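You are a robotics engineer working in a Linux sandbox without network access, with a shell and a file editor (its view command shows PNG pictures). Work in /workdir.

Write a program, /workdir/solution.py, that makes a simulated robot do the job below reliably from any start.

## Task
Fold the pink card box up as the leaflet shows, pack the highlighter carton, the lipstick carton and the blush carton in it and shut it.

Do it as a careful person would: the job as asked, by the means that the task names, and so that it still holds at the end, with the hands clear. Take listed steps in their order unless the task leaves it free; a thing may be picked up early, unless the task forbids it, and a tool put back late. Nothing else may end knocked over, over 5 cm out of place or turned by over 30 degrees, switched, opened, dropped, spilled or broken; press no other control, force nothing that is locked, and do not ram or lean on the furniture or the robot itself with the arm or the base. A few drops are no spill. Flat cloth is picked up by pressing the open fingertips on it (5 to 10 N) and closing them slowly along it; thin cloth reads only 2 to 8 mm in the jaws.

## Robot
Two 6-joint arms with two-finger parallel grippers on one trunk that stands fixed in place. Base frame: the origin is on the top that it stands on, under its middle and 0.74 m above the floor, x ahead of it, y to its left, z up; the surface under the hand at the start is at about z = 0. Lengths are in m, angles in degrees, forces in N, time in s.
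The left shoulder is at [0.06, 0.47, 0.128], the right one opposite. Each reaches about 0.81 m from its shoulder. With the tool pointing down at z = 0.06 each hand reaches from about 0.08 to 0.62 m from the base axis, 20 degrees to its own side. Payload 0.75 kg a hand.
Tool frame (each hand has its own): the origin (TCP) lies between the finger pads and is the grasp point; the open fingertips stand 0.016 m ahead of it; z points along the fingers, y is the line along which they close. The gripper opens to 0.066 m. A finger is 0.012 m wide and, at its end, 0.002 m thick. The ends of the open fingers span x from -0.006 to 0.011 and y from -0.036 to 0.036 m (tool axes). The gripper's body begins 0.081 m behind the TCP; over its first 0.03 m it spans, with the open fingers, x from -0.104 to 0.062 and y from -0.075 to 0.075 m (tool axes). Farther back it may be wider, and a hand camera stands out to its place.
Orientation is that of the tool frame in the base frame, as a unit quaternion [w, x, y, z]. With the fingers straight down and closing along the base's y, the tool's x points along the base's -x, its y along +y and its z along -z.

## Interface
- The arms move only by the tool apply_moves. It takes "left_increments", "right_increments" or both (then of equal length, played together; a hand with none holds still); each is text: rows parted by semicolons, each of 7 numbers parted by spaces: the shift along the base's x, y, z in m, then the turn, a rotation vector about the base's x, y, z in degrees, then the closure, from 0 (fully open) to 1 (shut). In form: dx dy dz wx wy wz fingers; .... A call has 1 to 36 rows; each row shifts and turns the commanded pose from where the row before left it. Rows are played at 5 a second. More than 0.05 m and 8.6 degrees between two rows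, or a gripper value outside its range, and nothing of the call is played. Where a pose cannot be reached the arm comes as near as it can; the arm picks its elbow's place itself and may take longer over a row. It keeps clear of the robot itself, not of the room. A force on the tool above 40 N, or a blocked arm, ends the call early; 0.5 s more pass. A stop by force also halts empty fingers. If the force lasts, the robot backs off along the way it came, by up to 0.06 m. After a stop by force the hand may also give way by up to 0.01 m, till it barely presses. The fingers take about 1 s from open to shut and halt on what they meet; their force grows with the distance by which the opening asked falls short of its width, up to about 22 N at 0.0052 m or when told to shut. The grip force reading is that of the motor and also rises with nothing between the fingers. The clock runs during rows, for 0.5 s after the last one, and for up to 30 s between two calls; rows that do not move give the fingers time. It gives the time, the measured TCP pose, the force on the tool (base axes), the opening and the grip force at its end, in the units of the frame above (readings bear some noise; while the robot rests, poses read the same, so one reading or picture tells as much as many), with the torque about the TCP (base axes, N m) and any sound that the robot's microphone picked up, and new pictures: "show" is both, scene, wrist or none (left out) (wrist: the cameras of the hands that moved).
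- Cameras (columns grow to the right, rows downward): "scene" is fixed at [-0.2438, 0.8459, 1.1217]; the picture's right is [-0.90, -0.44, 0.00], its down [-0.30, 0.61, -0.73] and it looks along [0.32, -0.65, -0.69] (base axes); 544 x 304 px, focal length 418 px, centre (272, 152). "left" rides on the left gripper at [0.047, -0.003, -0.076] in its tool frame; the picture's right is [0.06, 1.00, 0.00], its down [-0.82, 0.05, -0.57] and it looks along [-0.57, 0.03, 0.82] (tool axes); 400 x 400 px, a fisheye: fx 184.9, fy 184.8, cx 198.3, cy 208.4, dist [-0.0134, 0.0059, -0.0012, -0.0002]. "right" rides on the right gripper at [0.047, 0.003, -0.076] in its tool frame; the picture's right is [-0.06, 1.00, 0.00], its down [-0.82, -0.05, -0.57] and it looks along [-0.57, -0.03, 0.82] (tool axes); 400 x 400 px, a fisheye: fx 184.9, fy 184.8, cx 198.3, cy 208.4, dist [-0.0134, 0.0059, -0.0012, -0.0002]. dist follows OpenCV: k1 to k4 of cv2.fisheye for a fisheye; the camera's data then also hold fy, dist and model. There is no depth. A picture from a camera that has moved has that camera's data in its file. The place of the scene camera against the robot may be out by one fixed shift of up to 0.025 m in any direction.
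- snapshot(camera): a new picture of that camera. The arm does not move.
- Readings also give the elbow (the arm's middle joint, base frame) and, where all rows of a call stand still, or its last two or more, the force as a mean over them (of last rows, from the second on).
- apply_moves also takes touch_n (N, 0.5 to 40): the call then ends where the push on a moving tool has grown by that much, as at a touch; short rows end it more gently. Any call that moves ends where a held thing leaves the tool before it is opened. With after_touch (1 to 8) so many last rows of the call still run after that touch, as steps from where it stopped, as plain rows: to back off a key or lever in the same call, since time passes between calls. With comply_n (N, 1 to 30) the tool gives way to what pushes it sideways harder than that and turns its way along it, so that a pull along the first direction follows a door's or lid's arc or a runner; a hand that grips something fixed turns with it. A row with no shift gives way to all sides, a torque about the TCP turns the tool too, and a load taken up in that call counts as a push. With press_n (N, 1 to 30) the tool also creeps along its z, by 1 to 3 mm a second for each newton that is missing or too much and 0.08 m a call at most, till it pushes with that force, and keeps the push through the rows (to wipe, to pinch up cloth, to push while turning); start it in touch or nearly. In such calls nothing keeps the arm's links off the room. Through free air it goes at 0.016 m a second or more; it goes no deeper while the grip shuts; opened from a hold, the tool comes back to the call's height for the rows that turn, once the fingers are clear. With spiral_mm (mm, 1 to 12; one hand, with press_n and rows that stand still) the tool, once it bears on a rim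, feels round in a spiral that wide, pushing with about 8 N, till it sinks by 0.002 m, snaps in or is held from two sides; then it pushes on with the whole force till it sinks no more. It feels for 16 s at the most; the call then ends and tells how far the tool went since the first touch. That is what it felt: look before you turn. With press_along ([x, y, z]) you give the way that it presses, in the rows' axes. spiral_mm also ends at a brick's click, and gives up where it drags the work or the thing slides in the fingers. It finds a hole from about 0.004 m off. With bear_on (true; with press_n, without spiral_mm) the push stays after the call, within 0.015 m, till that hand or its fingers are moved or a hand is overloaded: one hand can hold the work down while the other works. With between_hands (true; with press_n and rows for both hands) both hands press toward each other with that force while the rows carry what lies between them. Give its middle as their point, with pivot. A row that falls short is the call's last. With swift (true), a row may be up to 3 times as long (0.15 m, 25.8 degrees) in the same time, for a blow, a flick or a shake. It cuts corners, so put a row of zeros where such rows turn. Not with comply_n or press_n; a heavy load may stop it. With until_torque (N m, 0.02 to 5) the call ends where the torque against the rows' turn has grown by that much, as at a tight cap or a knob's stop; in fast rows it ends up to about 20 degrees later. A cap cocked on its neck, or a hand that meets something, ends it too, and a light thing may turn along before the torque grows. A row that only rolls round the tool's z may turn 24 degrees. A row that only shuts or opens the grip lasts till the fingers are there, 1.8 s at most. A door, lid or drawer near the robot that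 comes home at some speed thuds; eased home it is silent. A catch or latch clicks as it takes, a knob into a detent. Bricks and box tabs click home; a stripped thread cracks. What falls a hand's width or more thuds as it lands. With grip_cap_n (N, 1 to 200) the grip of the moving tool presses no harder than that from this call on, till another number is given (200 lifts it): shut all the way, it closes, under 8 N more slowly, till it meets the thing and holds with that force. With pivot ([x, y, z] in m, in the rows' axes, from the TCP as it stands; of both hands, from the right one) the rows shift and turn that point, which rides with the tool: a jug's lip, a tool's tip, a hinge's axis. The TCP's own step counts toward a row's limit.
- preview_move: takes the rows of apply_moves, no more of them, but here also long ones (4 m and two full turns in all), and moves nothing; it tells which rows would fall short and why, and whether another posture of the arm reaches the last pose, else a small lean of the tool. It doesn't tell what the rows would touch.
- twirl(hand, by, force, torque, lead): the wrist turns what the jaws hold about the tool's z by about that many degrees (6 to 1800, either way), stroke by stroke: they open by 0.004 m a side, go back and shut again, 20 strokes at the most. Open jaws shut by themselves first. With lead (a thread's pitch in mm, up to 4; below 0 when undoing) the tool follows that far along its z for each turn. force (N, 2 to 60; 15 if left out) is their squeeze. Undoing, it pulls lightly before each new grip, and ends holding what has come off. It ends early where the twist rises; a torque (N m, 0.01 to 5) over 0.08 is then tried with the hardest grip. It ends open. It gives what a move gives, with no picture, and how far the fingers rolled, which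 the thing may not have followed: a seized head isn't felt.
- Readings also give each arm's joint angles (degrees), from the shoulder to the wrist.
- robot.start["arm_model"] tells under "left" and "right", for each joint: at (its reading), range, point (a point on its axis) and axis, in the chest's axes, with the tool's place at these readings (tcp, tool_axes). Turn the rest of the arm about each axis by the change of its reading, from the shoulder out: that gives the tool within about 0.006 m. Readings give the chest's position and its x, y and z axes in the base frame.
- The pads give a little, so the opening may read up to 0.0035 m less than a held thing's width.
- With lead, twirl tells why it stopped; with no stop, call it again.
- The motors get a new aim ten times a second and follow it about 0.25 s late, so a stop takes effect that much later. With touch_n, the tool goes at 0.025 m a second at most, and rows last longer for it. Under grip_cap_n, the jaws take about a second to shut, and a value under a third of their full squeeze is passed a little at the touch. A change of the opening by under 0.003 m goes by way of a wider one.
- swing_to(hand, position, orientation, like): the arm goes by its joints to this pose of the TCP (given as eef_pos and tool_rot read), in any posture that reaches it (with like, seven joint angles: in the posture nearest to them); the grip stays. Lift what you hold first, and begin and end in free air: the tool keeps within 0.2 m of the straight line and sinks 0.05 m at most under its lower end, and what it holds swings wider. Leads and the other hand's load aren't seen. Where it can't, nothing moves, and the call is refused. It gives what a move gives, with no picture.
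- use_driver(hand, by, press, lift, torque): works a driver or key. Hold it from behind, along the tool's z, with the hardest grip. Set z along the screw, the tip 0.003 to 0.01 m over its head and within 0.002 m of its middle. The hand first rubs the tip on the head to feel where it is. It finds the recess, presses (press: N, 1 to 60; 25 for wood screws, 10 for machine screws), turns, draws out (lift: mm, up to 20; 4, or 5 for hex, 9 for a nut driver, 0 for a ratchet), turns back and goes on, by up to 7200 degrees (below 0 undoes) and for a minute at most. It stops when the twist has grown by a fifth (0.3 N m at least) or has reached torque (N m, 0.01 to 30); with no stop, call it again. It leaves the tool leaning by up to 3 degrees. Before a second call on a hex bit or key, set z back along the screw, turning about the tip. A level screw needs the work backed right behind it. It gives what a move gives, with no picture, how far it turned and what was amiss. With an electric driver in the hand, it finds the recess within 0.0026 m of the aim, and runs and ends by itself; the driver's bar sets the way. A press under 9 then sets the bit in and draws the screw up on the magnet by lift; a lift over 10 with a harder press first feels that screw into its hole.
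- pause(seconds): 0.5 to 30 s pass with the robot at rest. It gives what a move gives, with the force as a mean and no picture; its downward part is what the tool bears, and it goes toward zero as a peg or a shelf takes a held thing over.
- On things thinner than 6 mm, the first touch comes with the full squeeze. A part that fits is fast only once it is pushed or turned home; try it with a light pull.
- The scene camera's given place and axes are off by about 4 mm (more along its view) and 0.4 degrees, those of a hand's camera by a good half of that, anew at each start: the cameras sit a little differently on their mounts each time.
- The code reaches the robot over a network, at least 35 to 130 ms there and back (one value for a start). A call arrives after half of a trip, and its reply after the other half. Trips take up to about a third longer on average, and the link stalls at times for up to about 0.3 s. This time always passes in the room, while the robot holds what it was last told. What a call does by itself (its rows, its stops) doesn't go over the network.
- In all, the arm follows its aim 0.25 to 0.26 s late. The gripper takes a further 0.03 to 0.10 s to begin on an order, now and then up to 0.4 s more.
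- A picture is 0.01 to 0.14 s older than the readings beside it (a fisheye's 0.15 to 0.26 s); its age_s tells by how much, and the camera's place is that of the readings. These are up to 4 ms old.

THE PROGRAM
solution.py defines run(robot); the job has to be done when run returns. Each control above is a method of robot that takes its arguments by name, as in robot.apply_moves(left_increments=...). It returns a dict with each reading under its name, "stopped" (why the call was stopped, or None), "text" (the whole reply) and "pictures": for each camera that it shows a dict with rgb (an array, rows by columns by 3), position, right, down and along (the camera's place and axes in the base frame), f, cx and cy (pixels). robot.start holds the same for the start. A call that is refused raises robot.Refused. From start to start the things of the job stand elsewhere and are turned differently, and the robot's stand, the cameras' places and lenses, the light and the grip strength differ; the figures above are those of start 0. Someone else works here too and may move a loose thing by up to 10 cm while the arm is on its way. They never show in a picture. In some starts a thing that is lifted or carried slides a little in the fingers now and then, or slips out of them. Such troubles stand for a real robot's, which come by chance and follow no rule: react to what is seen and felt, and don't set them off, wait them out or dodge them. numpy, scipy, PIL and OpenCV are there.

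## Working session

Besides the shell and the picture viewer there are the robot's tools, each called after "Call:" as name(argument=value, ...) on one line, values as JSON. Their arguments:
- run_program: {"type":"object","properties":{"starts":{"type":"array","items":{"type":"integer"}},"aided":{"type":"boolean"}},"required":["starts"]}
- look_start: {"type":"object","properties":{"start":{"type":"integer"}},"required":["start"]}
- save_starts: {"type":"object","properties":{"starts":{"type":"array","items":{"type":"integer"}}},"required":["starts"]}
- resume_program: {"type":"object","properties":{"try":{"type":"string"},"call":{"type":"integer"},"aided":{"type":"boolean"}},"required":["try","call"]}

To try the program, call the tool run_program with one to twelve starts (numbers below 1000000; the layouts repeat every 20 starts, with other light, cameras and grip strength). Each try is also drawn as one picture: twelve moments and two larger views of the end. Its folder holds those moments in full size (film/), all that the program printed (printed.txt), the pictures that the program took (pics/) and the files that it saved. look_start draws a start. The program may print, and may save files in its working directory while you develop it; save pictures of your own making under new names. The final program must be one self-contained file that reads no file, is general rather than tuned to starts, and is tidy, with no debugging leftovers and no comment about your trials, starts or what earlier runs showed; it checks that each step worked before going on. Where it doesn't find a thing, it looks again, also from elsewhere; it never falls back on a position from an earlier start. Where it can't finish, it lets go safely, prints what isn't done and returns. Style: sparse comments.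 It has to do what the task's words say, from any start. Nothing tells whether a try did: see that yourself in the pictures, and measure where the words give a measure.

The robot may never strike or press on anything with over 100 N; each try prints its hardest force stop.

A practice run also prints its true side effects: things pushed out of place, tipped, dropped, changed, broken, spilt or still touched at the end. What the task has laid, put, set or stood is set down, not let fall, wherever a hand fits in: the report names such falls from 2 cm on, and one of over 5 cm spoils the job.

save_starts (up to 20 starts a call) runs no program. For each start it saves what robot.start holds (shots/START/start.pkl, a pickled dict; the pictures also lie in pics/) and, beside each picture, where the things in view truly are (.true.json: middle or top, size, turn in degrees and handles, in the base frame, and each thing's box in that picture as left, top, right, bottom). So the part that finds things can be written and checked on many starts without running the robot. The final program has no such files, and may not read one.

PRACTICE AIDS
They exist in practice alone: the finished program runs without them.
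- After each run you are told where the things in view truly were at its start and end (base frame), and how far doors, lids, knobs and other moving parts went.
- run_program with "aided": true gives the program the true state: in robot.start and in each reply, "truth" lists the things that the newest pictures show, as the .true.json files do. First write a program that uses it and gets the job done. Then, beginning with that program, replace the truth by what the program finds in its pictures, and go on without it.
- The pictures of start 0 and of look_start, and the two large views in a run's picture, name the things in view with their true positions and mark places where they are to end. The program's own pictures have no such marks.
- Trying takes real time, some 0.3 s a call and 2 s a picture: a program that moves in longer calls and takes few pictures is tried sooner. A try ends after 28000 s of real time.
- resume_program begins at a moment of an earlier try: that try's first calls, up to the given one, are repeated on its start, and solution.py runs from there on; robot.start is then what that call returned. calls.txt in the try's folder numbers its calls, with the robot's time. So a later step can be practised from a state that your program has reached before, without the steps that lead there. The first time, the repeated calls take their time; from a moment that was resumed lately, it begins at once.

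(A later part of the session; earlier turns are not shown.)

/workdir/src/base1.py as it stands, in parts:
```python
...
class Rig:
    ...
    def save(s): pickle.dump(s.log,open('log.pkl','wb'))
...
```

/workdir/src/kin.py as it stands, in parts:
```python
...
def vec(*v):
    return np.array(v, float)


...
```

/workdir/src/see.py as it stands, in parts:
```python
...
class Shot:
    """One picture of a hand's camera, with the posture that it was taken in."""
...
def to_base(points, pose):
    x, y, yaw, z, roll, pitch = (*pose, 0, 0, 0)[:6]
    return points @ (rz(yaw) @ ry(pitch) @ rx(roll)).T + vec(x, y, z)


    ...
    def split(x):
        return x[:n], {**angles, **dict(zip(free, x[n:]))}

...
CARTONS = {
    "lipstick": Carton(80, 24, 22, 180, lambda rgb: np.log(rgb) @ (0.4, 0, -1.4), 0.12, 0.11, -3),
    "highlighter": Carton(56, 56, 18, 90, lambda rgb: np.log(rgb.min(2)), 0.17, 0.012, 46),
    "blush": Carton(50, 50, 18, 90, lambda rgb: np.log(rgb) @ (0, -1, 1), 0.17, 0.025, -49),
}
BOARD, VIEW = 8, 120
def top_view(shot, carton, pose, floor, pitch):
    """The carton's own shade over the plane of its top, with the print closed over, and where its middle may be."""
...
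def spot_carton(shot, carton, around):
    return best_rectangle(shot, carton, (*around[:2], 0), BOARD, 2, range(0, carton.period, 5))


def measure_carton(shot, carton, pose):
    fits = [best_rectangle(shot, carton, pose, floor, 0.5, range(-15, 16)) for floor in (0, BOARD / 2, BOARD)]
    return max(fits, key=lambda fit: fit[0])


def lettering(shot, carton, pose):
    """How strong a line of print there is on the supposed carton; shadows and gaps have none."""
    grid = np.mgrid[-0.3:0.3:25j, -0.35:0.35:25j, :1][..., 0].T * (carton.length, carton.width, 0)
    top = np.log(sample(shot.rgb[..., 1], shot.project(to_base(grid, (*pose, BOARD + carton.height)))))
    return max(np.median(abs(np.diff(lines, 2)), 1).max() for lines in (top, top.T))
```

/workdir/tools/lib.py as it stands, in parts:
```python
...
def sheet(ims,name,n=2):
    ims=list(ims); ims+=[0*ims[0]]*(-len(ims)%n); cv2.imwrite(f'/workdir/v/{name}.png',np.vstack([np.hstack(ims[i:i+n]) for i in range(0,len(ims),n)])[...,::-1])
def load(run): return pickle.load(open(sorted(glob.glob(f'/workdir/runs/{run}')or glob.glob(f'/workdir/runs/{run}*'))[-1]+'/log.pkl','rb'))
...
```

```bash
cd /workdir && cat src/kin.py src/arm.py
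```

```text
"""Folds the flat card box as its leaflet shows, packs the three cartons in it and shuts it.

Lengths are in mm and angles in degrees throughout.
"""

import math
import re
from collections import namedtuple
from contextlib import suppress
from functools import cached_property, partial

import cv2
import numpy as np
from scipy.ndimage import gaussian_filter, gaussian_filter1d, map_coordinates, uniform_filter1d
from scipy.optimize import least_squares
from scipy.spatial.transform import Rotation

HANDS = ("left", "right")
SIGN = {"left": 1.0, "right": -1.0}
OTHER = {"left": "right", "right": "left"}
X, Y, Z = np.eye(3)


def cos(a):
    return math.cos(math.radians(a))


def sin(a):
    return math.sin(math.radians(a))


def rx(a):
    c, s = cos(a), sin(a)
    return np.array([[1, 0, 0], [0, c, -s], [0, s, c]])


def ry(a):
    c, s = cos(a), sin(a)
    return np.array([[c, 0, s], [0, 1, 0], [-s, 0, c]])


def rz(a):
    c, s = cos(a), sin(a)
    return np.array([[c, -s, 0], [s, c, 0], [0, 0, 1]])


def rot(w):
    return cv2.Rodrigues(np.radians(np.asarray(w, float)))[0]


def rotvec(R):
    return Rotation.from_matrix(R).as_rotvec(degrees=True)


def vec(*v):
    return np.array(v, float)


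def norm(v):
    return np.linalg.norm(v, axis=-1)


def unit(v):
    v = np.asarray(v, float)
    return v / (norm(v)[..., None] + 1e-12)


def bearing(v):
    return math.degrees(math.atan2(v[1], v[0]))


def wrap(a, period=360, near=0):
    return near + (a - near + period / 2) % period - period / 2


# ---------------------------------------------------------------- arms

LINK = np.array([[0, 0, 1.0], [0, 1, 0], [-1, 0, 0]])
UPPER, FORE, HAND = vec(59.55, 0, 300), 300.0, 199.7
LIMITS = np.array([[-175, 175], [-104, 70], [13, 178], [-175, 175], [-105, 126], [-175, 175.0]])
# Per joint: how far friction lets it trail, and how far it hangs under its own weight.
SLACK = vec(0.18, 0.58, 0.48, 0.18, 0.18, 0.2)
SAG = vec(0, 0.4, 0.35, 0, 0.05, 0)
STROKE = 66.0


def shoulder(hand):
    return vec(60, 470 * SIGN[hand], 128)


def fk(hand, q):
    s = -SIGN[hand]
    upper = rz(s * q[0]) @ ry(q[1])
    fore = upper @ ry(q[2] - 90)
    tool = fore @ rx(s * q[3]) @ ry(q[4]) @ rx(s * q[5])
    return shoulder(hand) + upper @ UPPER + fore[:, 0] * FORE + tool[:, 0] * HAND, tool @ LINK


def true_pose(hand, q, errors):
    """The tool's pose, given the joints' offsets and the shift and tilt of the arm's mount."""
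    p, R = fk(hand, q + errors[:6])
    tilt = rot((*errors[9:11], 0))
    return shoulder(hand) + errors[6:9] + tilt @ (p - shoulder(hand)), tilt @ R


def ik(hand, p, R, near=None):
    s = -SIGN[hand]
    w = p - HAND * R[:, 2] - shoulder(hand)
    a = norm(UPPER)
    d = np.clip(norm(w), 50, a + FORE - 0.01)
    turn = math.degrees(math.atan2(w[1], w[0]))
    rise = math.degrees(math.atan2(w[2], math.hypot(w[0], w[1])) + math.acos((a * a + d * d - FORE**2) / (2 * a * d)))
    fore = rise - 180 + math.degrees(math.acos((a * a + FORE**2 - d * d) / (2 * a * FORE)))
    lean = math.degrees(math.atan2(UPPER[2], UPPER[0])) - rise
    M = (rz(turn) @ ry(-fore)).T @ R @ LINK.T
    first, last = math.atan2(M[1, 0], -M[2, 0]), math.atan2(M[0, 1], M[0, 2])
    bend = math.acos(min(1.0, M[0, 0]))
    q = vec(s * turn, lean, 90 - fore - lean, s * math.degrees(first), math.degrees(bend), s * math.degrees(last))
    if near is not None and abs(wrap(q[3] - near[3])) > 90:
        q[3:] = wrap(q[3] + 180), -q[4], wrap(q[5] + 180)
    return q


def in_reach(q):
    return bool(np.all(q > LIMITS[:, 0]) and np.all(q < LIMITS[:, 1]))


def read_pose(reply, hand):
    w, x, y, z = reply[hand + "_tool_rot"]
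    return 1000 * np.array(reply[hand + "_eef_pos"]), Rotation.from_quat([x, y, z, w]).as_matrix()


TIP = vec(4, 0, 15.5)
DOWN = np.diag([-1.0, 1, -1])
# Per joint: how far it yields to a torque, in degrees per N mm.
GIVE = vec(0.8, 0.18, 0.16, 0.85, 0.35, 2.0) / 1000


class Trouble(Exception):
    pass


class Slip(Trouble):
    pass


class OutOfReach(Trouble):
    pass


class Way(namedtuple("Way", "at R gap finger push step", defaults=(None, None, None, 0, np.zeros(3), None))):
    """Where one fingertip (or, as finger 0, their middle) is to go and how it is to push. None keeps a value."""

    def seen_from(self, pose):
        turn = rz(pose[2])
        at = None if self.at is None else to_base(self.at, pose)
        return self._replace(at=at, R=None if self.R is None else turn @ self.R, push=turn @ self.push)


def aim(toward, tilt, camera):
    """Tool axes for a hand that leans toward one bearing and has its camera on another."""
    return rot(tilt * vec(-sin(toward), cos(toward), 0)) @ rz(camera - 180) @ DOWN


def fingertip(gap, finger):
    return TIP + finger * gap / 2 * Y


def as_row(shift, turn, gap):
    return " ".join(f"{v:.6f}" for v in (*shift / 1000, *rotvec(turn), np.clip(1 - gap / STROKE, 0, 1)))


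class Arm:
    """Turns wanted fingertip poses into rows, allowing for joint offsets, friction and softness."""

    def __init__(self, hand, reply):
        self.hand = hand
        self.errors, self.sag = np.zeros(17), SAG.copy()
        self.gap, self.holds = STROKE, False
        self.sync(reply)
        self.last = self.q, self.gap, self.push, TIP

    def sync(self, reply):
        self.read(reply)
        self.command, self.adrift = fk(self.hand, self.q - self.droop(self.q)), True
        self.goal = self.aimed = self.q
        self.lean, self.push = np.zeros(6), np.zeros(3)

    def read(self, reply):
        self.q = ik(self.hand, *read_pose(reply, self.hand), np.delete(reply[self.hand + "_joint angles"], 2))
        self.opening = 1000 * reply[self.hand + "_opening"]
        self.force = np.array(reply[self.hand + "_contact_force"])

    def learn(self, gain):
        if norm(self.force) < 8 and not norm(self.push) and not self.adrift:
            self.sag += gain * np.clip(self.q - self.goal, -0.6, 0.6)

    def droop(self, q):
        stretch = (ry(q[1]) @ UPPER)[0] + FORE * sin(q[1] + q[2])
        return self.sag + vec(0, 0.003 * (stretch - 300), 0, 0, 0, 0)

    def pose(self, q):
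        return true_pose(self.hand, q, self.errors)

    def tip(self, finger=0, q=None):
        p, R = self.pose(self.q if q is None else q)
        return p + R @ fingertip(self.gap, finger)

    def joints(self, at, R, point):
        root, level = shoulder(self.hand), rot((*self.errors[9:11], 0)).T
        q = ik(self.hand, root + level @ (at - R @ point - root - self.errors[6:9]), level @ R)
        if not in_reach(q):
            raise OutOfReach(f"the {self.hand} hand cannot reach {np.round(at)}")
        return q - self.errors[:6]

    def reaches(self, at, R):
        q = ik(self.hand, at - R @ TIP, R)
        return in_reach(q) and q[2] > 40

    def stance(self, at, R):
        """Tilt vector and camera bearing, the latter unwound so that the wrist never passes its stop."""
        axis = np.cross(-Z, R[:, 2])
        tilt = unit(axis) * math.degrees(math.atan2(norm(axis), -R[2, 2]))
        home = wrap(bearing(shoulder(self.hand) - at + HAND * R[:, 2]), near=90 * SIGN[self.hand])
        return vec(*tilt[:2], wrap(bearing(rot(-tilt) @ R[:, 0]), near=home))

    def plan(self, ways, step):
        q, gap, push, rows = self.goal, self.gap, self.push, []
        for way in ways:
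            p0, R0 = self.pose(q)
            at0, gap0, push0 = p0 + R0 @ fingertip(gap, way.finger), gap, push
            shift = np.zeros(3) if way.at is None else way.at - at0
            stance = self.stance(at0, R0)
            turn = np.zeros(3) if way.R is None else self.stance(at0 + shift, way.R) - stance
            widen = 0 if way.gap is None else way.gap - gap0
            needs = norm(shift) / (way.step or step), norm(turn) / 6.5, abs(widen) / 9, norm(way.push - push0) / 4
            n = math.ceil(max(1, *needs))
            for k in np.arange(1, n + 1) / n:
                gap, push = gap0 + k * widen, push0 + k * (way.push - push0)
                point = fingertip(gap, way.finger)
                *tilt, camera = stance + k * turn
                q = self.joints(at0 + k * shift, rot((*tilt, 0)) @ aim(0, 0, camera), point)
                rows.append((q, gap, push, point))
        return rows

    def row(self, q, gap, push, point):
        aimed, self.last = q.copy(), (q, gap, push, point)
        self.holds &= gap < 1
        if norm(push):
            tips = np.array([p + R @ point for p, R in (self.pose(q + d) for d in 0.01 * np.eye(7, 6))])
            aimed += GIVE * ((tips[:6] - tips[6]) @ push) / math.radians(0.01)
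        self.lean = np.clip(self.lean + 3 * (aimed - self.aimed), -SLACK, SLACK)
        self.goal, self.aimed, self.gap, self.push = q, aimed, gap, push
        (p0, R0), self.command = self.command, fk(self.hand, aimed - self.droop(q) + self.lean)
        p, R = self.command
        return as_row(p - p0, R @ R0.T, gap)
```

```bash
cd /workdir && ./py - <<'E'
from PIL import Image, ImageDraw
import json
d='runs/050_start7432/pics/'
import glob
fs=sorted(glob.glob(d+'*.png'))[-26:-6]
W=Image.new('RGB',(2000,1600))
for i,f in enumerate(fs):
    im=Image.open(f).convert('RGB'); ImageDraw.Draw(im).text((4,4),f.split('/')[-1],fill=(255,255,0))
    W.paste(im,(400*(i%5),400*(i//5)))
    j=json.load(open(f.replace('.png','.json')))
    print(f.split('/')[-1], j.get('position'), j.get('along'))
W.save('v/s7432.png')
E
sed -n '285,326p' runs/050_start7432/calls.txt | tr '\n' ';'
```

```text
324_right.png [0.1868, -0.2809, 0.2684] [0.048, 0.588, -0.8074]
325_right.png [0.1137, -0.3149, 0.1988] [0.1052, 0.5711, -0.8141]
327_right.png [0.1043, -0.3563, 0.1359] [0.1026, 0.5715, -0.8142]
332_left.png [0.2442, 0.1085, 0.2657] [0.5983, -0.1929, -0.7777]
334_right.png [0.1875, -0.2802, 0.2683] [0.0498, 0.5912, -0.805]
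335_right.png [0.0952, -0.2915, 0.2016] [0.0548, 0.5821, -0.8113]
336_right.png [0.0838, -0.2638, 0.2] [0.4342, 0.3525, -0.8291]
339_right.png [0.0846, -0.3351, 0.1355] [-0.0133, 0.5821, -0.813]
348_left.png [0.2432, 0.109, 0.2675] [0.5978, -0.1943, -0.7778]
350_right.png [0.1848, -0.2827, 0.2713] [0.0482, 0.5898, -0.8062]
351_right.png [0.0924, -0.2909, 0.2034] [0.0035, 0.5884, -0.8085]
352_right.png [0.0676, -0.2866, 0.2029] [0.3375, 0.4526, -0.8254]
354_right.png [0.0743, -0.3365, 0.1395] [0.0526, 0.5726, -0.8182]
370_right.png [0.2462, -0.0191, 0.2664] [0.5157, -0.0084, -0.8568]
372_right.png [0.1826, -0.279, 0.2689] [0.0425, 0.585, -0.8099]
373_right.png [0.0135, -0.3109, 0.199] [-0.0518, 0.5644, -0.8239]
375_right.png [0.0197, -0.358, 0.1354] [-0.0248, 0.5656, -0.8244]
383_right.png [0.1635, 0.0446, 0.1863] [0.5177, -0.1525, -0.8418]
393_right.png [0.2493, -0.0185, 0.2676] [0.5162, -0.0108, -0.8564]
395_right.png [0.1852, -0.2805, 0.2683] [0.0462, 0.5824, -0.8115]
285 784.1 s apply_moves;286 788.5 s apply_moves;287 791.0 s apply_moves;288 795.1 s apply_moves;289 795.5 s preview_move;290 798.7 s apply_moves;291 800.2 s apply_moves;292 801.6 s apply_moves;293 803.0 s apply_moves;294 803.8 s apply_moves;295 804.6 s swing_to;296 806.6 s apply_moves;297 811.8 s apply_moves;298 812.6 s swing_to;299 815.6 s apply_moves;300 818.0 s apply_moves;301 822.4 s apply_moves;302 824.9 s apply_moves;303 828.8 s apply_moves;304 829.2 s preview_move;305 831.8 s apply_moves;306 833.2 s apply_moves;307 834.8 s apply_moves;308 835.6 s apply_moves;309 836.4 s apply_moves;310 838.9 s apply_moves;311 840.5 s apply_moves;312 843.5 s apply_moves;313 844.5 s apply_moves;314 845.5 s apply_moves;315 846.5 s apply_moves;316 847.9 s apply_moves;317 848.7 s apply_moves;318 849.5 s apply_moves;319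 851.5 s apply_moves;320 857.4 s apply_moves;321 860.2 s apply_moves;322 864.9 s apply_moves;323 868.0 s apply_moves;324 868.5 s preview_move;325 870.5 s apply_moves;326 871.6 s apply_moves;
```

View /workdir/v/s7432.png

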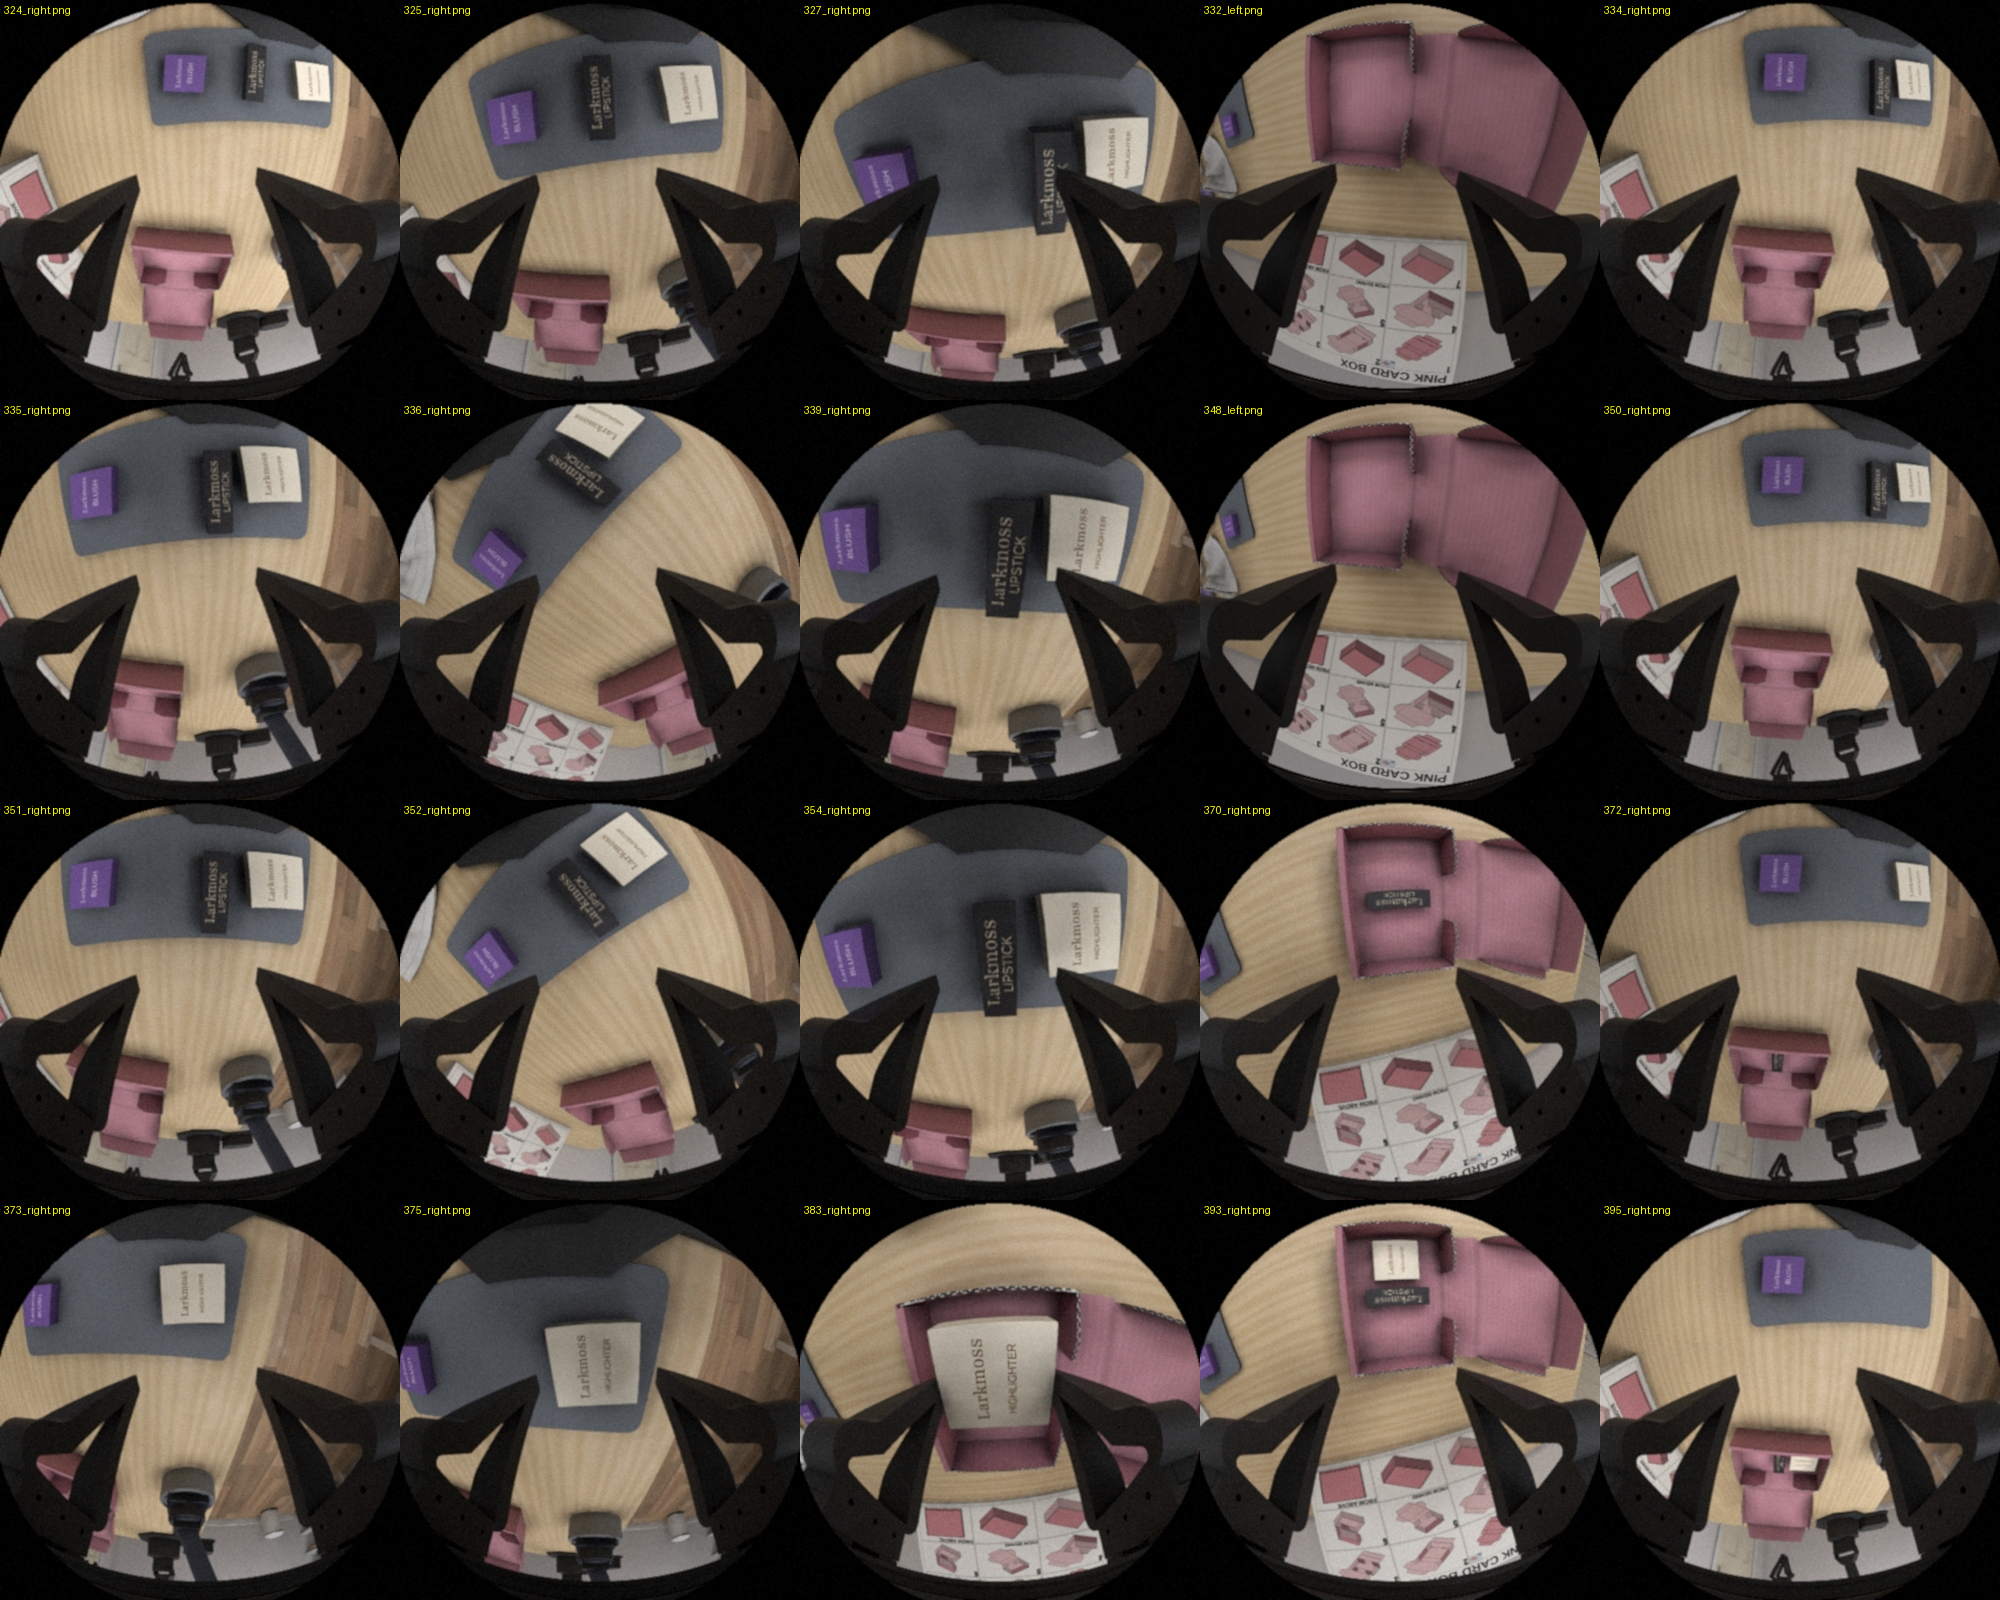

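```bash
cd /workdir && sed -n '/class Shot/,/^def /p' src/see.py; sed -n '/^Carton/,$p' src/see.py; grep -n "CARTONS\|^BOARD\|^Carton" src/*.py; ls tools exp; cat mk
```

```text
class Shot:
    """One picture of a hand's camera, with the posture that it was taken in."""

    def __init__(self, arm, reply):
        picture = reply["pictures"][arm.hand]
        p, R = read_pose(reply, arm.hand)
        self.arm, self.q = arm, arm.q
        self.seat = R.T @ (1000 * np.array(picture["position"]) - p)
        self.axes = R.T @ np.column_stack([picture[k] for k in ("right", "down", "along")])
        self.focal, self.centre = vec(picture["f"], picture["fy"]), vec(picture["cx"], picture["cy"]) + 0.5
        self.lens = [*picture["dist"][::-1], 1]
        self.rgb = gaussian_filter(np.asarray(picture["rgb"], float), (0.7, 0.7, 0)) + 4
        r, g, b = self.rgb.transpose(2, 0, 1)
        light = self.rgb.max(2)
        self.level = np.percentile(light, 85)
        self.lit = light > 0.33 * self.level
        self.tint, self.pink = np.log(r * b / g**2), (r + b - 2 * g) / self.level

    def camera(self, errors=None):
        errors = self.arm.errors if errors is None else errors
        p, R = true_pose(self.arm.hand, self.q, errors)
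        return p + R @ (self.seat + errors[11:14]), R @ rot(errors[14:]) @ self.axes

    def project(self, points, camera=None):
        eye, axes = camera or self.camera()
        d = (points - eye) @ axes
        across = np.hypot(d[..., 0], d[..., 1]) + 1e-9
        angle = np.arctan2(across, d[..., 2])
        return self.centre + self.focal * d[..., :2] * (angle * np.polyval(self.lens, angle**2) / across)[..., None]

    def on_plane(self, pixels, z):
        eye, axes = self.camera()
        d = (pixels - self.centre) / self.focal
        angle = norm(d) / np.polyval(self.lens, norm(d) ** 2)
        rays = np.column_stack([unit(d) * np.sin(angle)[:, None], np.cos(angle)]) @ axes.T
        return eye + rays * ((z - eye[2]) / np.minimum(rays[:, 2], -0.05))[:, None]

    @cached_property
    def card(self):
        """+1 where pink card shows, -1 where something else does, 0 where it is too dark to tell."""
        plain = np.percentile(self.tint[self.lit], 15)
        return np.where(self.tint > plain + 0.27, 1.0, -1.0) * self.lit


def sample(image, pixels, order=1):
Carton = namedtuple("Carton", "length width height period shade edge ink place")
CARTONS = {
    "lipstick": Carton(80, 24, 22, 180, lambda rgb: np.log(rgb) @ (0.4, 0, -1.4), 0.12, 0.11, -3),
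    "highlighter": Carton(56, 56, 18, 90, lambda rgb: np.log(rgb.min(2)), 0.17, 0.012, 46),
    "blush": Carton(50, 50, 18, 90, lambda rgb: np.log(rgb) @ (0, -1, 1), 0.17, 0.025, -49),
}
BOARD, VIEW = 8, 120


def top_view(shot, carton, pose, floor, pitch):
    """The carton's own shade over the plane of its top, with the print closed over, and where its middle may be."""
    grid = to_base(pitch * np.mgrid[-VIEW : VIEW + 1, -VIEW : VIEW + 1, :1][..., 0].T, (*pose, floor + carton.height))
    pixels = shot.project(grid)
    blot = cv2.getStructuringElement(cv2.MORPH_ELLIPSE, (int(14 / pitch) | 1,) * 2)
    view = cv2.morphologyEx(np.float32(sample(carton.shade(shot.rgb), pixels)), cv2.MORPH_CLOSE, blot)
    on_table = (abs(grid - (210, -100, 0)) < (270, 350, 99)).all(-1)
    off_robot = (norm(grid) > 100) & (norm(grid - (50, -470, 0)) > 110)
    in_view = (pixels[..., 1] < 155) & (norm(pixels - shot.centre) < 180) | (norm(grid - grid[VIEW, VIEW]) < 20)
    return view, np.float32(on_table & off_robot & in_view)


def best_rectangle(shot, carton, around, floor, pitch, turns):
    """Contrast and pose of the rectangle of the carton's size that shows a step all along its four sides."""
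    images = top_view(shot, carton, around, floor, pitch)
    a, b = round(carton.length / pitch / 2), round(carton.width / pitch / 2)
    ranked = []
    for yaw in turns:
        turn = cv2.getRotationMatrix2D((VIEW, VIEW), float(yaw), 1)
        view, clear = (cv2.warpAffine(image, turn, image.shape, borderMode=cv2.BORDER_REPLICATE) for image in images)
        steps = []
        for across, along, axes in ((a, b, (1, 0)), (b, a, (0, 1))):
            strip = uniform_filter1d(view, along - 2, axes[1])
            for i, j in ((1, 1), (1, -1), (-1, 1), (-1, -1)):
                inner, outer = (np.roll(strip, (i * (across + d), j * (along // 2 - 1)), axes) for d in (-3, 3))
                steps.append(np.maximum(np.tanh(1.5 * (inner - outer)), 0.005))
        _, contrast, _, (u, v) = cv2.minMaxLoc(gaussian_filter(np.prod(steps, 0) ** 0.125, 0.7) * clear)
        pose = vec(*around[:2], around[2] + yaw)
        ranked.append((contrast, *to_base(pitch * vec(u - VIEW, v - VIEW, 0), pose)[:2], pose[2]))
    contrast, *pose = max(ranked)
    return contrast, vec(*pose)


def spot_carton(shot, carton, around):
    return best_rectangle(shot, carton, (*around[:2], 0), BOARD, 2, range(0, carton.period, 5))


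def measure_carton(shot, carton, pose):
    fits = [best_rectangle(shot, carton, pose, floor, 0.5, range(-15, 16)) for floor in (0, BOARD / 2, BOARD)]
    return max(fits, key=lambda fit: fit[0])


def lettering(shot, carton, pose):
    """How strong a line of print there is on the supposed carton; shadows and gaps have none."""
    grid = np.mgrid[-0.3:0.3:25j, -0.35:0.35:25j, :1][..., 0].T * (carton.length, carton.width, 0)
    top = np.log(sample(shot.rgb[..., 1], shot.project(to_base(grid, (*pose, BOARD + carton.height)))))
    return max(np.median(abs(np.diff(lines, 2)), 1).max() for lines in (top, top.T))
src/job.py:34:            *((f"packing the {name} carton", lambda name=name: self.pack(name)) for name in CARTONS),
src/job.py:315:        carton, unlettered = CARTONS[name], []
src/job.py:341:        carton, arm, R = CARTONS[name], self.arms["right"], aim(180, tilt, 0)
src/job.py:367:        self.go("right", Way(gap=min(STROKE, CARTONS[name].width + 12)), rest=1, grip_cap_n=200)
src/job.py:370:        carton, shot = CARTONS[name], self.look("right", 0)
src/job.py:376:        carton = CARTONS[name]
src/see.py:231:Carton = namedtuple("Carton", "length width height period shade edge ink place")
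src/see.py:232:CARTONS = {
src/see.py:237:BOARD, VIEW = 8, 120
exp:
drops.py
e10.py
e11.py
e12.py
e13.py
e14.py
e15.py
e16.py
e17.py
e18.py
e19.py
e2.py
e3.py
e4.py
e5.py
e6.py
e7.py
e8.py
e9.py
elbow.py
f1.py
f2.py
g1.py
inj.py
ops.py
ops_031.py
prev.py

tools:
ba.py
cal2.py
cal3.py
cal4.py
cal5.py
cal6.py
cal7.py
cam.py
carts.py
design.py
dry.py
dry_old.py
ed.py
ends.py
endsheet.py
errs.py
errs2.py
fing.py
flatfit.py
kp.py
kp2.py
leaf.py
lib.py
prys.py
rect.py
shutgeo.py
side.py
sideview.py
stiff.py
t1.py
t2.py
t3.py
tcal.py
tcart.py
terect.py
thov.py
tlip.py
tlip2.py
top.py
trk.py
trk2.py
trk3.py
trk4.py
truthfit.py
tuck.py
#!/usr/bin/env python3
# ./mk final | ./mk [RUN_startN:CALL] [FIRST-LAST] [exp ...]
import sys,glob,pickle,re,numpy as np
a=sys.argv[1:]; st='None'; first,last=0,None
src=''.join(open(f'src/{f}.py').read() for f in('kin','arm','box','see','rig','job'))
if a==['final']: open('solution.py','w').write(src); sys.exit()
if a and ':' in a[0]:
    run,n=a.pop(0).split(':'); L=pickle.load(open(sorted(glob.glob(f'runs/{run}')or glob.glob(f'runs/{run}*'))[-1]+'/log.pkl','rb')); e=[e for e in L if e['n']==int(n)][-1]
    np.set_printoptions(precision=9); first=e.get('next',e['step']); st=repr(dict(n=e['n'],T=e['T'],state=e.get('after',e['state']))).replace('array(','np.array(')
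if a and re.fullmatch(r'\d*-\d*',a[0]): f,l=a.pop(0).split('-'); first=int(f) if f else first; last=int(l)+1 if l else None
open('solution.py','w').write(src+''.join(open(f).read() for f in ['src/dev.py']+[f'exp/{x}.py' for x in a])+f'\nFIRST,LAST={first},{last}\nSTATE={st}\n'); print('steps',first,last)
```

```bash
cd /workdir && cat tools/tlip2.py | head -60; cat tools/lib.py; cat src/dev.py; cat runs/050_start7432/pics/335_right.json; sed -n '/^def calibrate/,/^def /p' src/see.py
```

```text
from lib import *
import lib
from multiprocessing import Pool
src=open('/workdir/src/see.py').read(); i=src.index('def best_rectangle'); j=src.index('def spot_carton')
exec(src[i:j].replace('0.005))','FL[0] if across > along else 0.005))'),lib.__dict__); lib.FL=FL=[0.005]
c=CARTONS['lipstick']
def one(d):
    L=load(d.split('/')[-1]); o=[]
    es=[e for e in L if e['step']==10 and any(v[0] in('measure_carton','spot_carton') for v in e.get('vision',[]))]
    hov=[e for e in es if e['vision'][0][0]=='measure_carton'][0]; ref=[v for v in hov['vision'] if v[0]=='measure_carton'][0][2][1]
    first=es[0]; near=[e for e in es if e['n']<hov['n']][-1]
    absent=[e for e in L if e['step'] in(11,12) and any(v[0]=='spot_carton' for v in e.get('vision',[]))]
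    for FL[0] in (.005,.05,.12):
        con,p=spot_carton(shot_of(first),c,(190,-280)); s=shot_of(near); c2,p2=spot_carton(s,c,p); m,p3=measure_carton(s,c,p2); f=(0,0,0)
        for e in absent[:1]+absent[-2:-1]:
            s=shot_of(e); a,p4=spot_carton(s,c,(190,-280)); b,p5=measure_carton(s,c,p4); f=max(f,(a,b,lettering(s,c,p5)))
        o.append('%.2f(%3d) %.2f(%2d %3d) f %.2f %.2f %.2f'%(con,norm((p-ref)[:2]),m,norm((p3-ref)[:2]),wrap(p3[2]-ref[2],180),*f))
    return d[-3:]+' '+' | '.join(o)
with Pool(8) as P: print(*P.map(one,[d for d in sorted(glob.glob('/workdir/runs/04[245]*')) if '044_start204' not in d and int(d[-3:])%20 in (0,3,4,7,8,12,14,5,10)]),sep='\n')
import pickle,glob,time,sys,json
exec(compile(''.join(open(f'/workdir/src/{f}.py').read() for f in('kin','arm','box','see')),'lib','exec'))
np.set_printoptions(precision=2,suppress=True,linewidth=200)
def tangles(T): return {k.replace('lid flap','flap').replace('lid wing','wing'):t['now'] for k,t in T.items() if 'now' in t}
def draw(shot,pose,angles,z=2,edges=True):
    im=cv2.resize(np.uint8(np.clip((shot.rgb-4)*210/shot.level,0,255)),None,fx=z,fy=z,interpolation=cv2.INTER_CUBIC)
    c=shot.camera(); P=lambda u:np.int32(16*(np.clip(u,-400,800)*z+(z-1)/2))
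    for p in faces(c[0],pose,angles): cv2.polylines(im,[P(shot.project(p))],True,(0,0,255),1,cv2.LINE_AA,4)
    if edges:
        for u in match_edges(shot,pose,angles,2)[1]: cv2.circle(im,tuple(map(int,P(u))),20,(0,255,0),-1,cv2.LINE_AA,4)
    return im
def sheet(ims,name,n=2):
    ims=list(ims); ims+=[0*ims[0]]*(-len(ims)%n); cv2.imwrite(f'/workdir/v/{name}.png',np.vstack([np.hstack(ims[i:i+n]) for i in range(0,len(ims),n)])[...,::-1])
def load(run): return pickle.load(open(sorted(glob.glob(f'/workdir/runs/{run}')or glob.glob(f'/workdir/runs/{run}*'))[-1]+'/log.pkl','rb'))
def shot_of(e,errors=None):
    h=list(e['pictures'])[0]; a=Arm(h,e); a.errors=e['state']['arms'][h]['errors'] if errors is None else errors; return Shot(a,e)


import pickle,copy,sys,traceback,time as _time
np.set_printoptions(precision=1, suppress=True, linewidth=200)
class D: log=[]; n=0; T={}; job=None; step=0; t0=_time.time(); pts={}; fix=0
def tname(t): return t['name'].replace('pink card box ','').replace('lid flap','flap').replace('lid wing','wing')
def short(n): return ''.join(w[0] for w in n.split())
def truth(r):
    o=[]
    for t in r.get('truth',[]):
        t=dict(t); nm=tname(t); old=D.T.get(nm); D.T[nm]=t
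        if nm=='pink card box' or 'carton' in nm and 'goal' not in nm or 'board' in nm:
            if not old or norm(np.array(old['said'][0])-t['centre'])>0.0015 or old['said'][1]!=(t['yaw'],t.get('tilt',0)):
                o.insert(0,'%s(%s %d/%d)'%(nm[:4],' '.join('%d'%round(v*1000) for v in t['centre']),wrap(t['yaw']+90),t.get('tilt',0))); t['said']=(t['centre'],(t['yaw'],t.get('tilt',0)))
            else: t['said']=old['said']
        elif 'now' in t:
            t['said']=old['said'] if old else 0
            if abs(t['now']-t['said'])>1.5: o.append('%s=%.0f'%(short(nm),t['now'])); t['said']=t['now']
    return ' '.join(o)
def state(s): return copy.deepcopy(dict({k:v for k,v in vars(s).items() if k not in('robot','reply','arms')},arms={h:vars(a) for h,a in s.arms.items()}))
_call,_row=Rig.call,Arm.row
def row(s,q,gap,push,point): D.pts[s.hand]=point; return _row(s,q,gap,push,point)
Arm.row=row
def call(s,control,**k):
    if D.log: D.log[-1]['next']=D.step
    f=sys._getframe(1)
    while f.f_code.co_name in('play','go','approach','c'): f=f.f_back
    tag=f.f_code.co_name; before=s.reply; goal={h:a.goal for h,a in s.arms.items()}
    try: return _call(s,control,**k)
    finally:
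        r=s.reply; D.n+=r is not before; hs=[h for h in HANDS if h+'_increments' in k]; msg='#%d %s'%(D.n,tag); Rb=rz(-s.box[2])
        for h in hs:
            a=s.arms[h]; t=[p+R@D.pts[h] for p,R in (a.pose(a.q),a.pose(goal[h]))]; b=s.local(t[0])
            msg+=' |%s%s e%s F%s'%(h[0],b if b[2]<8 else b.round().astype(int),Rb@(t[0]-t[1]),(Rb@r.get(h+'_mean force',r[h+'_contact_force'])).round().astype(int))
            if abs(a.opening-a.gap)>(.5 if a.gap<1 else 3): msg+=' o%.1f'%a.opening
        extra=[l[:110] for l in r['text'].split('\n') if not l.startswith(('left_','right_','chest','time','left joints','right joints','taken','stops so'))]
        print(' '.join(msg.split()).replace('[ ','['),extra or '',truth(r))
        D.log.append(dict(r,tag=tag,n=D.n,step=D.step,goal=goal,moved=hs,state=state(s),T={k:{f:t[f] for f in('now','said','centre','yaw','tilt') if f in t} for k,t in D.T.items()}))
Rig.call=call
_play=Rig.play
def play(s,*a,**k):
    if D.log: D.log[-1]['after']=state(s)
    return _play(s,*a,**k)
Rig.play=play
def spy(name,say):
    f=globals()[name]
    def g(*a,**k):
        r=f(*a,**k); print(' ',name,say(r,*a)); D.log[-1].setdefault('vision',[]).append((name,[x for x in a if not isinstance(x,(Shot,Carton))] if name!='calibrate' else None,copy.deepcopy(r))); return r
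    globals()[name]=g
def tbox(): t=D.T.get('pink card box'); return vec(1000*t['centre'][0],1000*t['centre'][1],wrap(t['yaw']+90)) if t else np.nan
def frame_fix(r,arms,s): D.fix=r[0]-tbox(); return ''
def spies():
    spy('find_blank',lambda r,*a:'%s %.2f'%r)
    spy('calibrate',lambda r,arms,s:frame_fix(r,arms,s)+'%s err %s\n   %s\n   %s\n   %s'%(r[0],r[0]-tbox(),*(np.round(v,2).tolist() for v in (r[1],arms['left'].errors,arms['right'].errors))))
    spy('find_box',lambda r,*a:'%s err %s share %.2f '%(r[0],r[0]-tbox()-D.fix,r[2])+' '.join('%s=%.0f(%.0f)'%(short(k),v,D.T.get(k,{}).get('now',np.nan)) for k,v in r[1].items()))
    spy('outline_share',lambda r,*a:'%.2f'%r); spy('lettering',lambda r,*a:'%.3f'%r)
    spy('spot_carton',lambda r,*a:'%.2f %s'%r); spy('measure_carton',lambda r,*a:'%.2f %s'%r)
def numbered(i,name,f):
    def g(): D.step=i; print('== %d %s t=%.0f'%(i,name,D.job.reply['time'])); r=f(); print('== ->',r); return r
    return name,g
def run(robot):
    spies(); job=D.job=Job(robot)
    try:
        if STATE:
            D.n,D.T=STATE['n'],STATE['T']; st=STATE['state']
            for h,v in st.pop('arms').items(): vars(job.arms[h]).update(v); job.arms[h].read(robot.start)
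            vars(job).update(st)
        else: truth(robot.start)
        main(job,[numbered(i,*s) for i,s in enumerate(job.steps())])
    except Exception: print(traceback.format_exc())
    finally: pickle.dump(D.log,open('log.pkl','wb')); print('t=%.0f real %.0f'%(job.reply['time'],_time.time()-D.t0)+'\n'*2500)
def main(job,steps): print("ALL DONE" if all(job.attempt(*s) for s in steps[FIRST:LAST]) else "NOT DONE")
{"position": [0.0952, -0.2915, 0.2016], "right": [-0.9884, 0.1468, 0.0386], "down": [0.1415, 0.7997, 0.5834], "along": [0.0548, 0.5821, -0.8113], "f": 184.9, "cx": 198.3, "cy": 208.4, "fy": 184.8, "dist": [-0.0134, 0.0059, -0.0012, -0.0002], "model": "fisheye", "age_s": 0.227}def calibrate(arms, sightings):
    """Fits each arm's joint offsets, mount and camera seat, and the blank's pose, to pictures of the flat blank."""
    matches = []
    for shot, pose in sightings:
        found, seen, normal, _ = match_edges(shot, pose, {}, 2)
        matches.append((shot, edge_points(1e3 * Z, (0, 0, 0), {})[found], seen, normal))
    leeway = 3 * np.tile((1, 0.5, 0.5, 3, 2, 3, 3, 3, 1.5, 0.4, 0.4, 3, 3, 3, 0.25, 0.25, 0.25), 2)

    def misses(x):
        errors, bloom = dict(zip(HANDS, x[5:].reshape(2, -1))), dict(zip(HANDS, x[3:5]))
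        return [
            ((shot.project(to_base(points, x[:3]), shot.camera(errors[shot.arm.hand])) - seen) * normal).sum(1)
            + bloom[shot.arm.hand]
            for shot, points, seen, normal in matches
        ]

    x = np.r_[sightings[-1][1][:3], 0, 0, 0 * leeway]
    for loss, scale in (("soft_l1", 5), ("cauchy", 0.5)):
        x = least_squares(lambda x: np.concatenate([*misses(x), x[5:] / leeway]), x, loss=loss, f_scale=scale).x
    for hand, errors in zip(HANDS, x[5:].reshape(2, -1)):
        arms[hand].errors = errors
    return x[:3], [np.median(abs(miss)) for miss in misses(x)]


# ---------------------------------------------------------------- cartons

# edge and ink are the least sharpness and print that count; place is the carton's y in the box.
Carton = namedtuple("Carton", "length width height period shade edge ink place")
CARTONS = {
    "lipstick": Carton(80, 24, 22, 180, lambda rgb: np.log(rgb) @ (0.4, 0, -1.4), 0.12, 0.11, -3),
    "highlighter": Carton(56, 56, 18, 90, lambda rgb: np.log(rgb.min(2)), 0.17, 0.012, 46),
    "blush": Carton(50, 50, 18, 90, lambda rgb: np.log(rgb) @ (0, -1, 1), 0.17, 0.025, -49),
}
BOARD, VIEW = 8, 120


def top_view(shot, carton, pose, floor, pitch):
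```

```bash
cd /workdir && cat > tools/raw.py <<'E'
from lib import *
from PIL import Image
class Fake: hand='right'; q=None; errors=None
class Raw(Shot):
    def __init__(s,f):
        j=json.load(open(f.replace('.png','.json'))); j['rgb']=np.array(Image.open(f).convert('RGB'))
        Shot.__init__(s,Fake,dict(pictures={'right':j},right_eef_pos=[0,0,0],right_tool_rot=[1,0,0,0]))
    def camera(s,errors=None): return s.seat,s.axes
E
./py - <<'E'
from raw import *
d='runs/050_start7432/pics/'
c=CARTONS['lipstick']; ims=[]
for n,ar in ((334,(190,-280)),(335,(85,-300)),(336,(85,-300)),(339,(85,-300)),(351,(85,-300)),(352,(85,-300)),(354,(85,-300)),(325,(115,-310))):
    s=Raw(d+f'{n}_right.png'); a,p=spot_carton(s,c,ar); m,q=measure_carton(s,c,p); print(n,'%.2f'%a,p,'%.2f'%m,q,'%.2f'%lettering(s,c,q))
    v,cl=top_view(s,c,(*ar,0),BOARD,2); v=np.uint8(np.clip((v-np.percentile(v,2))/(np.percentile(v,99)-np.percentile(v,2))*255,0,255)); im=cv2.cvtColor(cv2.resize(v[60:181,60:181],None,fx=4,fy=4),cv2.COLOR_GRAY2RGB)
    pts=to_base(vec((40,12,0),(40,-12,0),(-40,-12,0),(-40,12,0)),p)[:,:2]; cv2.polylines(im,[np.int32(((pts-ar)/2+60.5)*4)],True,(255,0,0),1); ims.append(im)
sheet(ims,'lip',4)
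E
```

```text
334 0.59 [  85.52 -280.9    85.  ] 0.21 [  84.54 -281.43   92.  ] 0.06
335 0.48 [  66.98 -287.38   55.  ] 0.22 [  77.74 -269.87   40.  ] 0.22
336 0.42 [  79.8 -286.4   95. ] 0.23 [  73.9  -289.61   92.  ] 0.26
339 0.60 [  69.53 -290.58   65.  ] 0.25 [  72.3  -291.84   75.  ] 0.49
351 0.51 [  62.06 -283.94   55.  ] 0.20 [  61.93 -285.74   52.  ] 0.23
352 0.43 [  73.39 -294.97   85.  ] 0.27 [  71.12 -292.26   85.  ] 0.37
354 0.65 [  79.55 -293.5    85.  ] 0.52 [  77.51 -293.82   85.  ] 1.01
325 0.68 [ 110.37 -313.24   80.  ] 0.42 [ 108.05 -311.87   81.  ] 0.40
```

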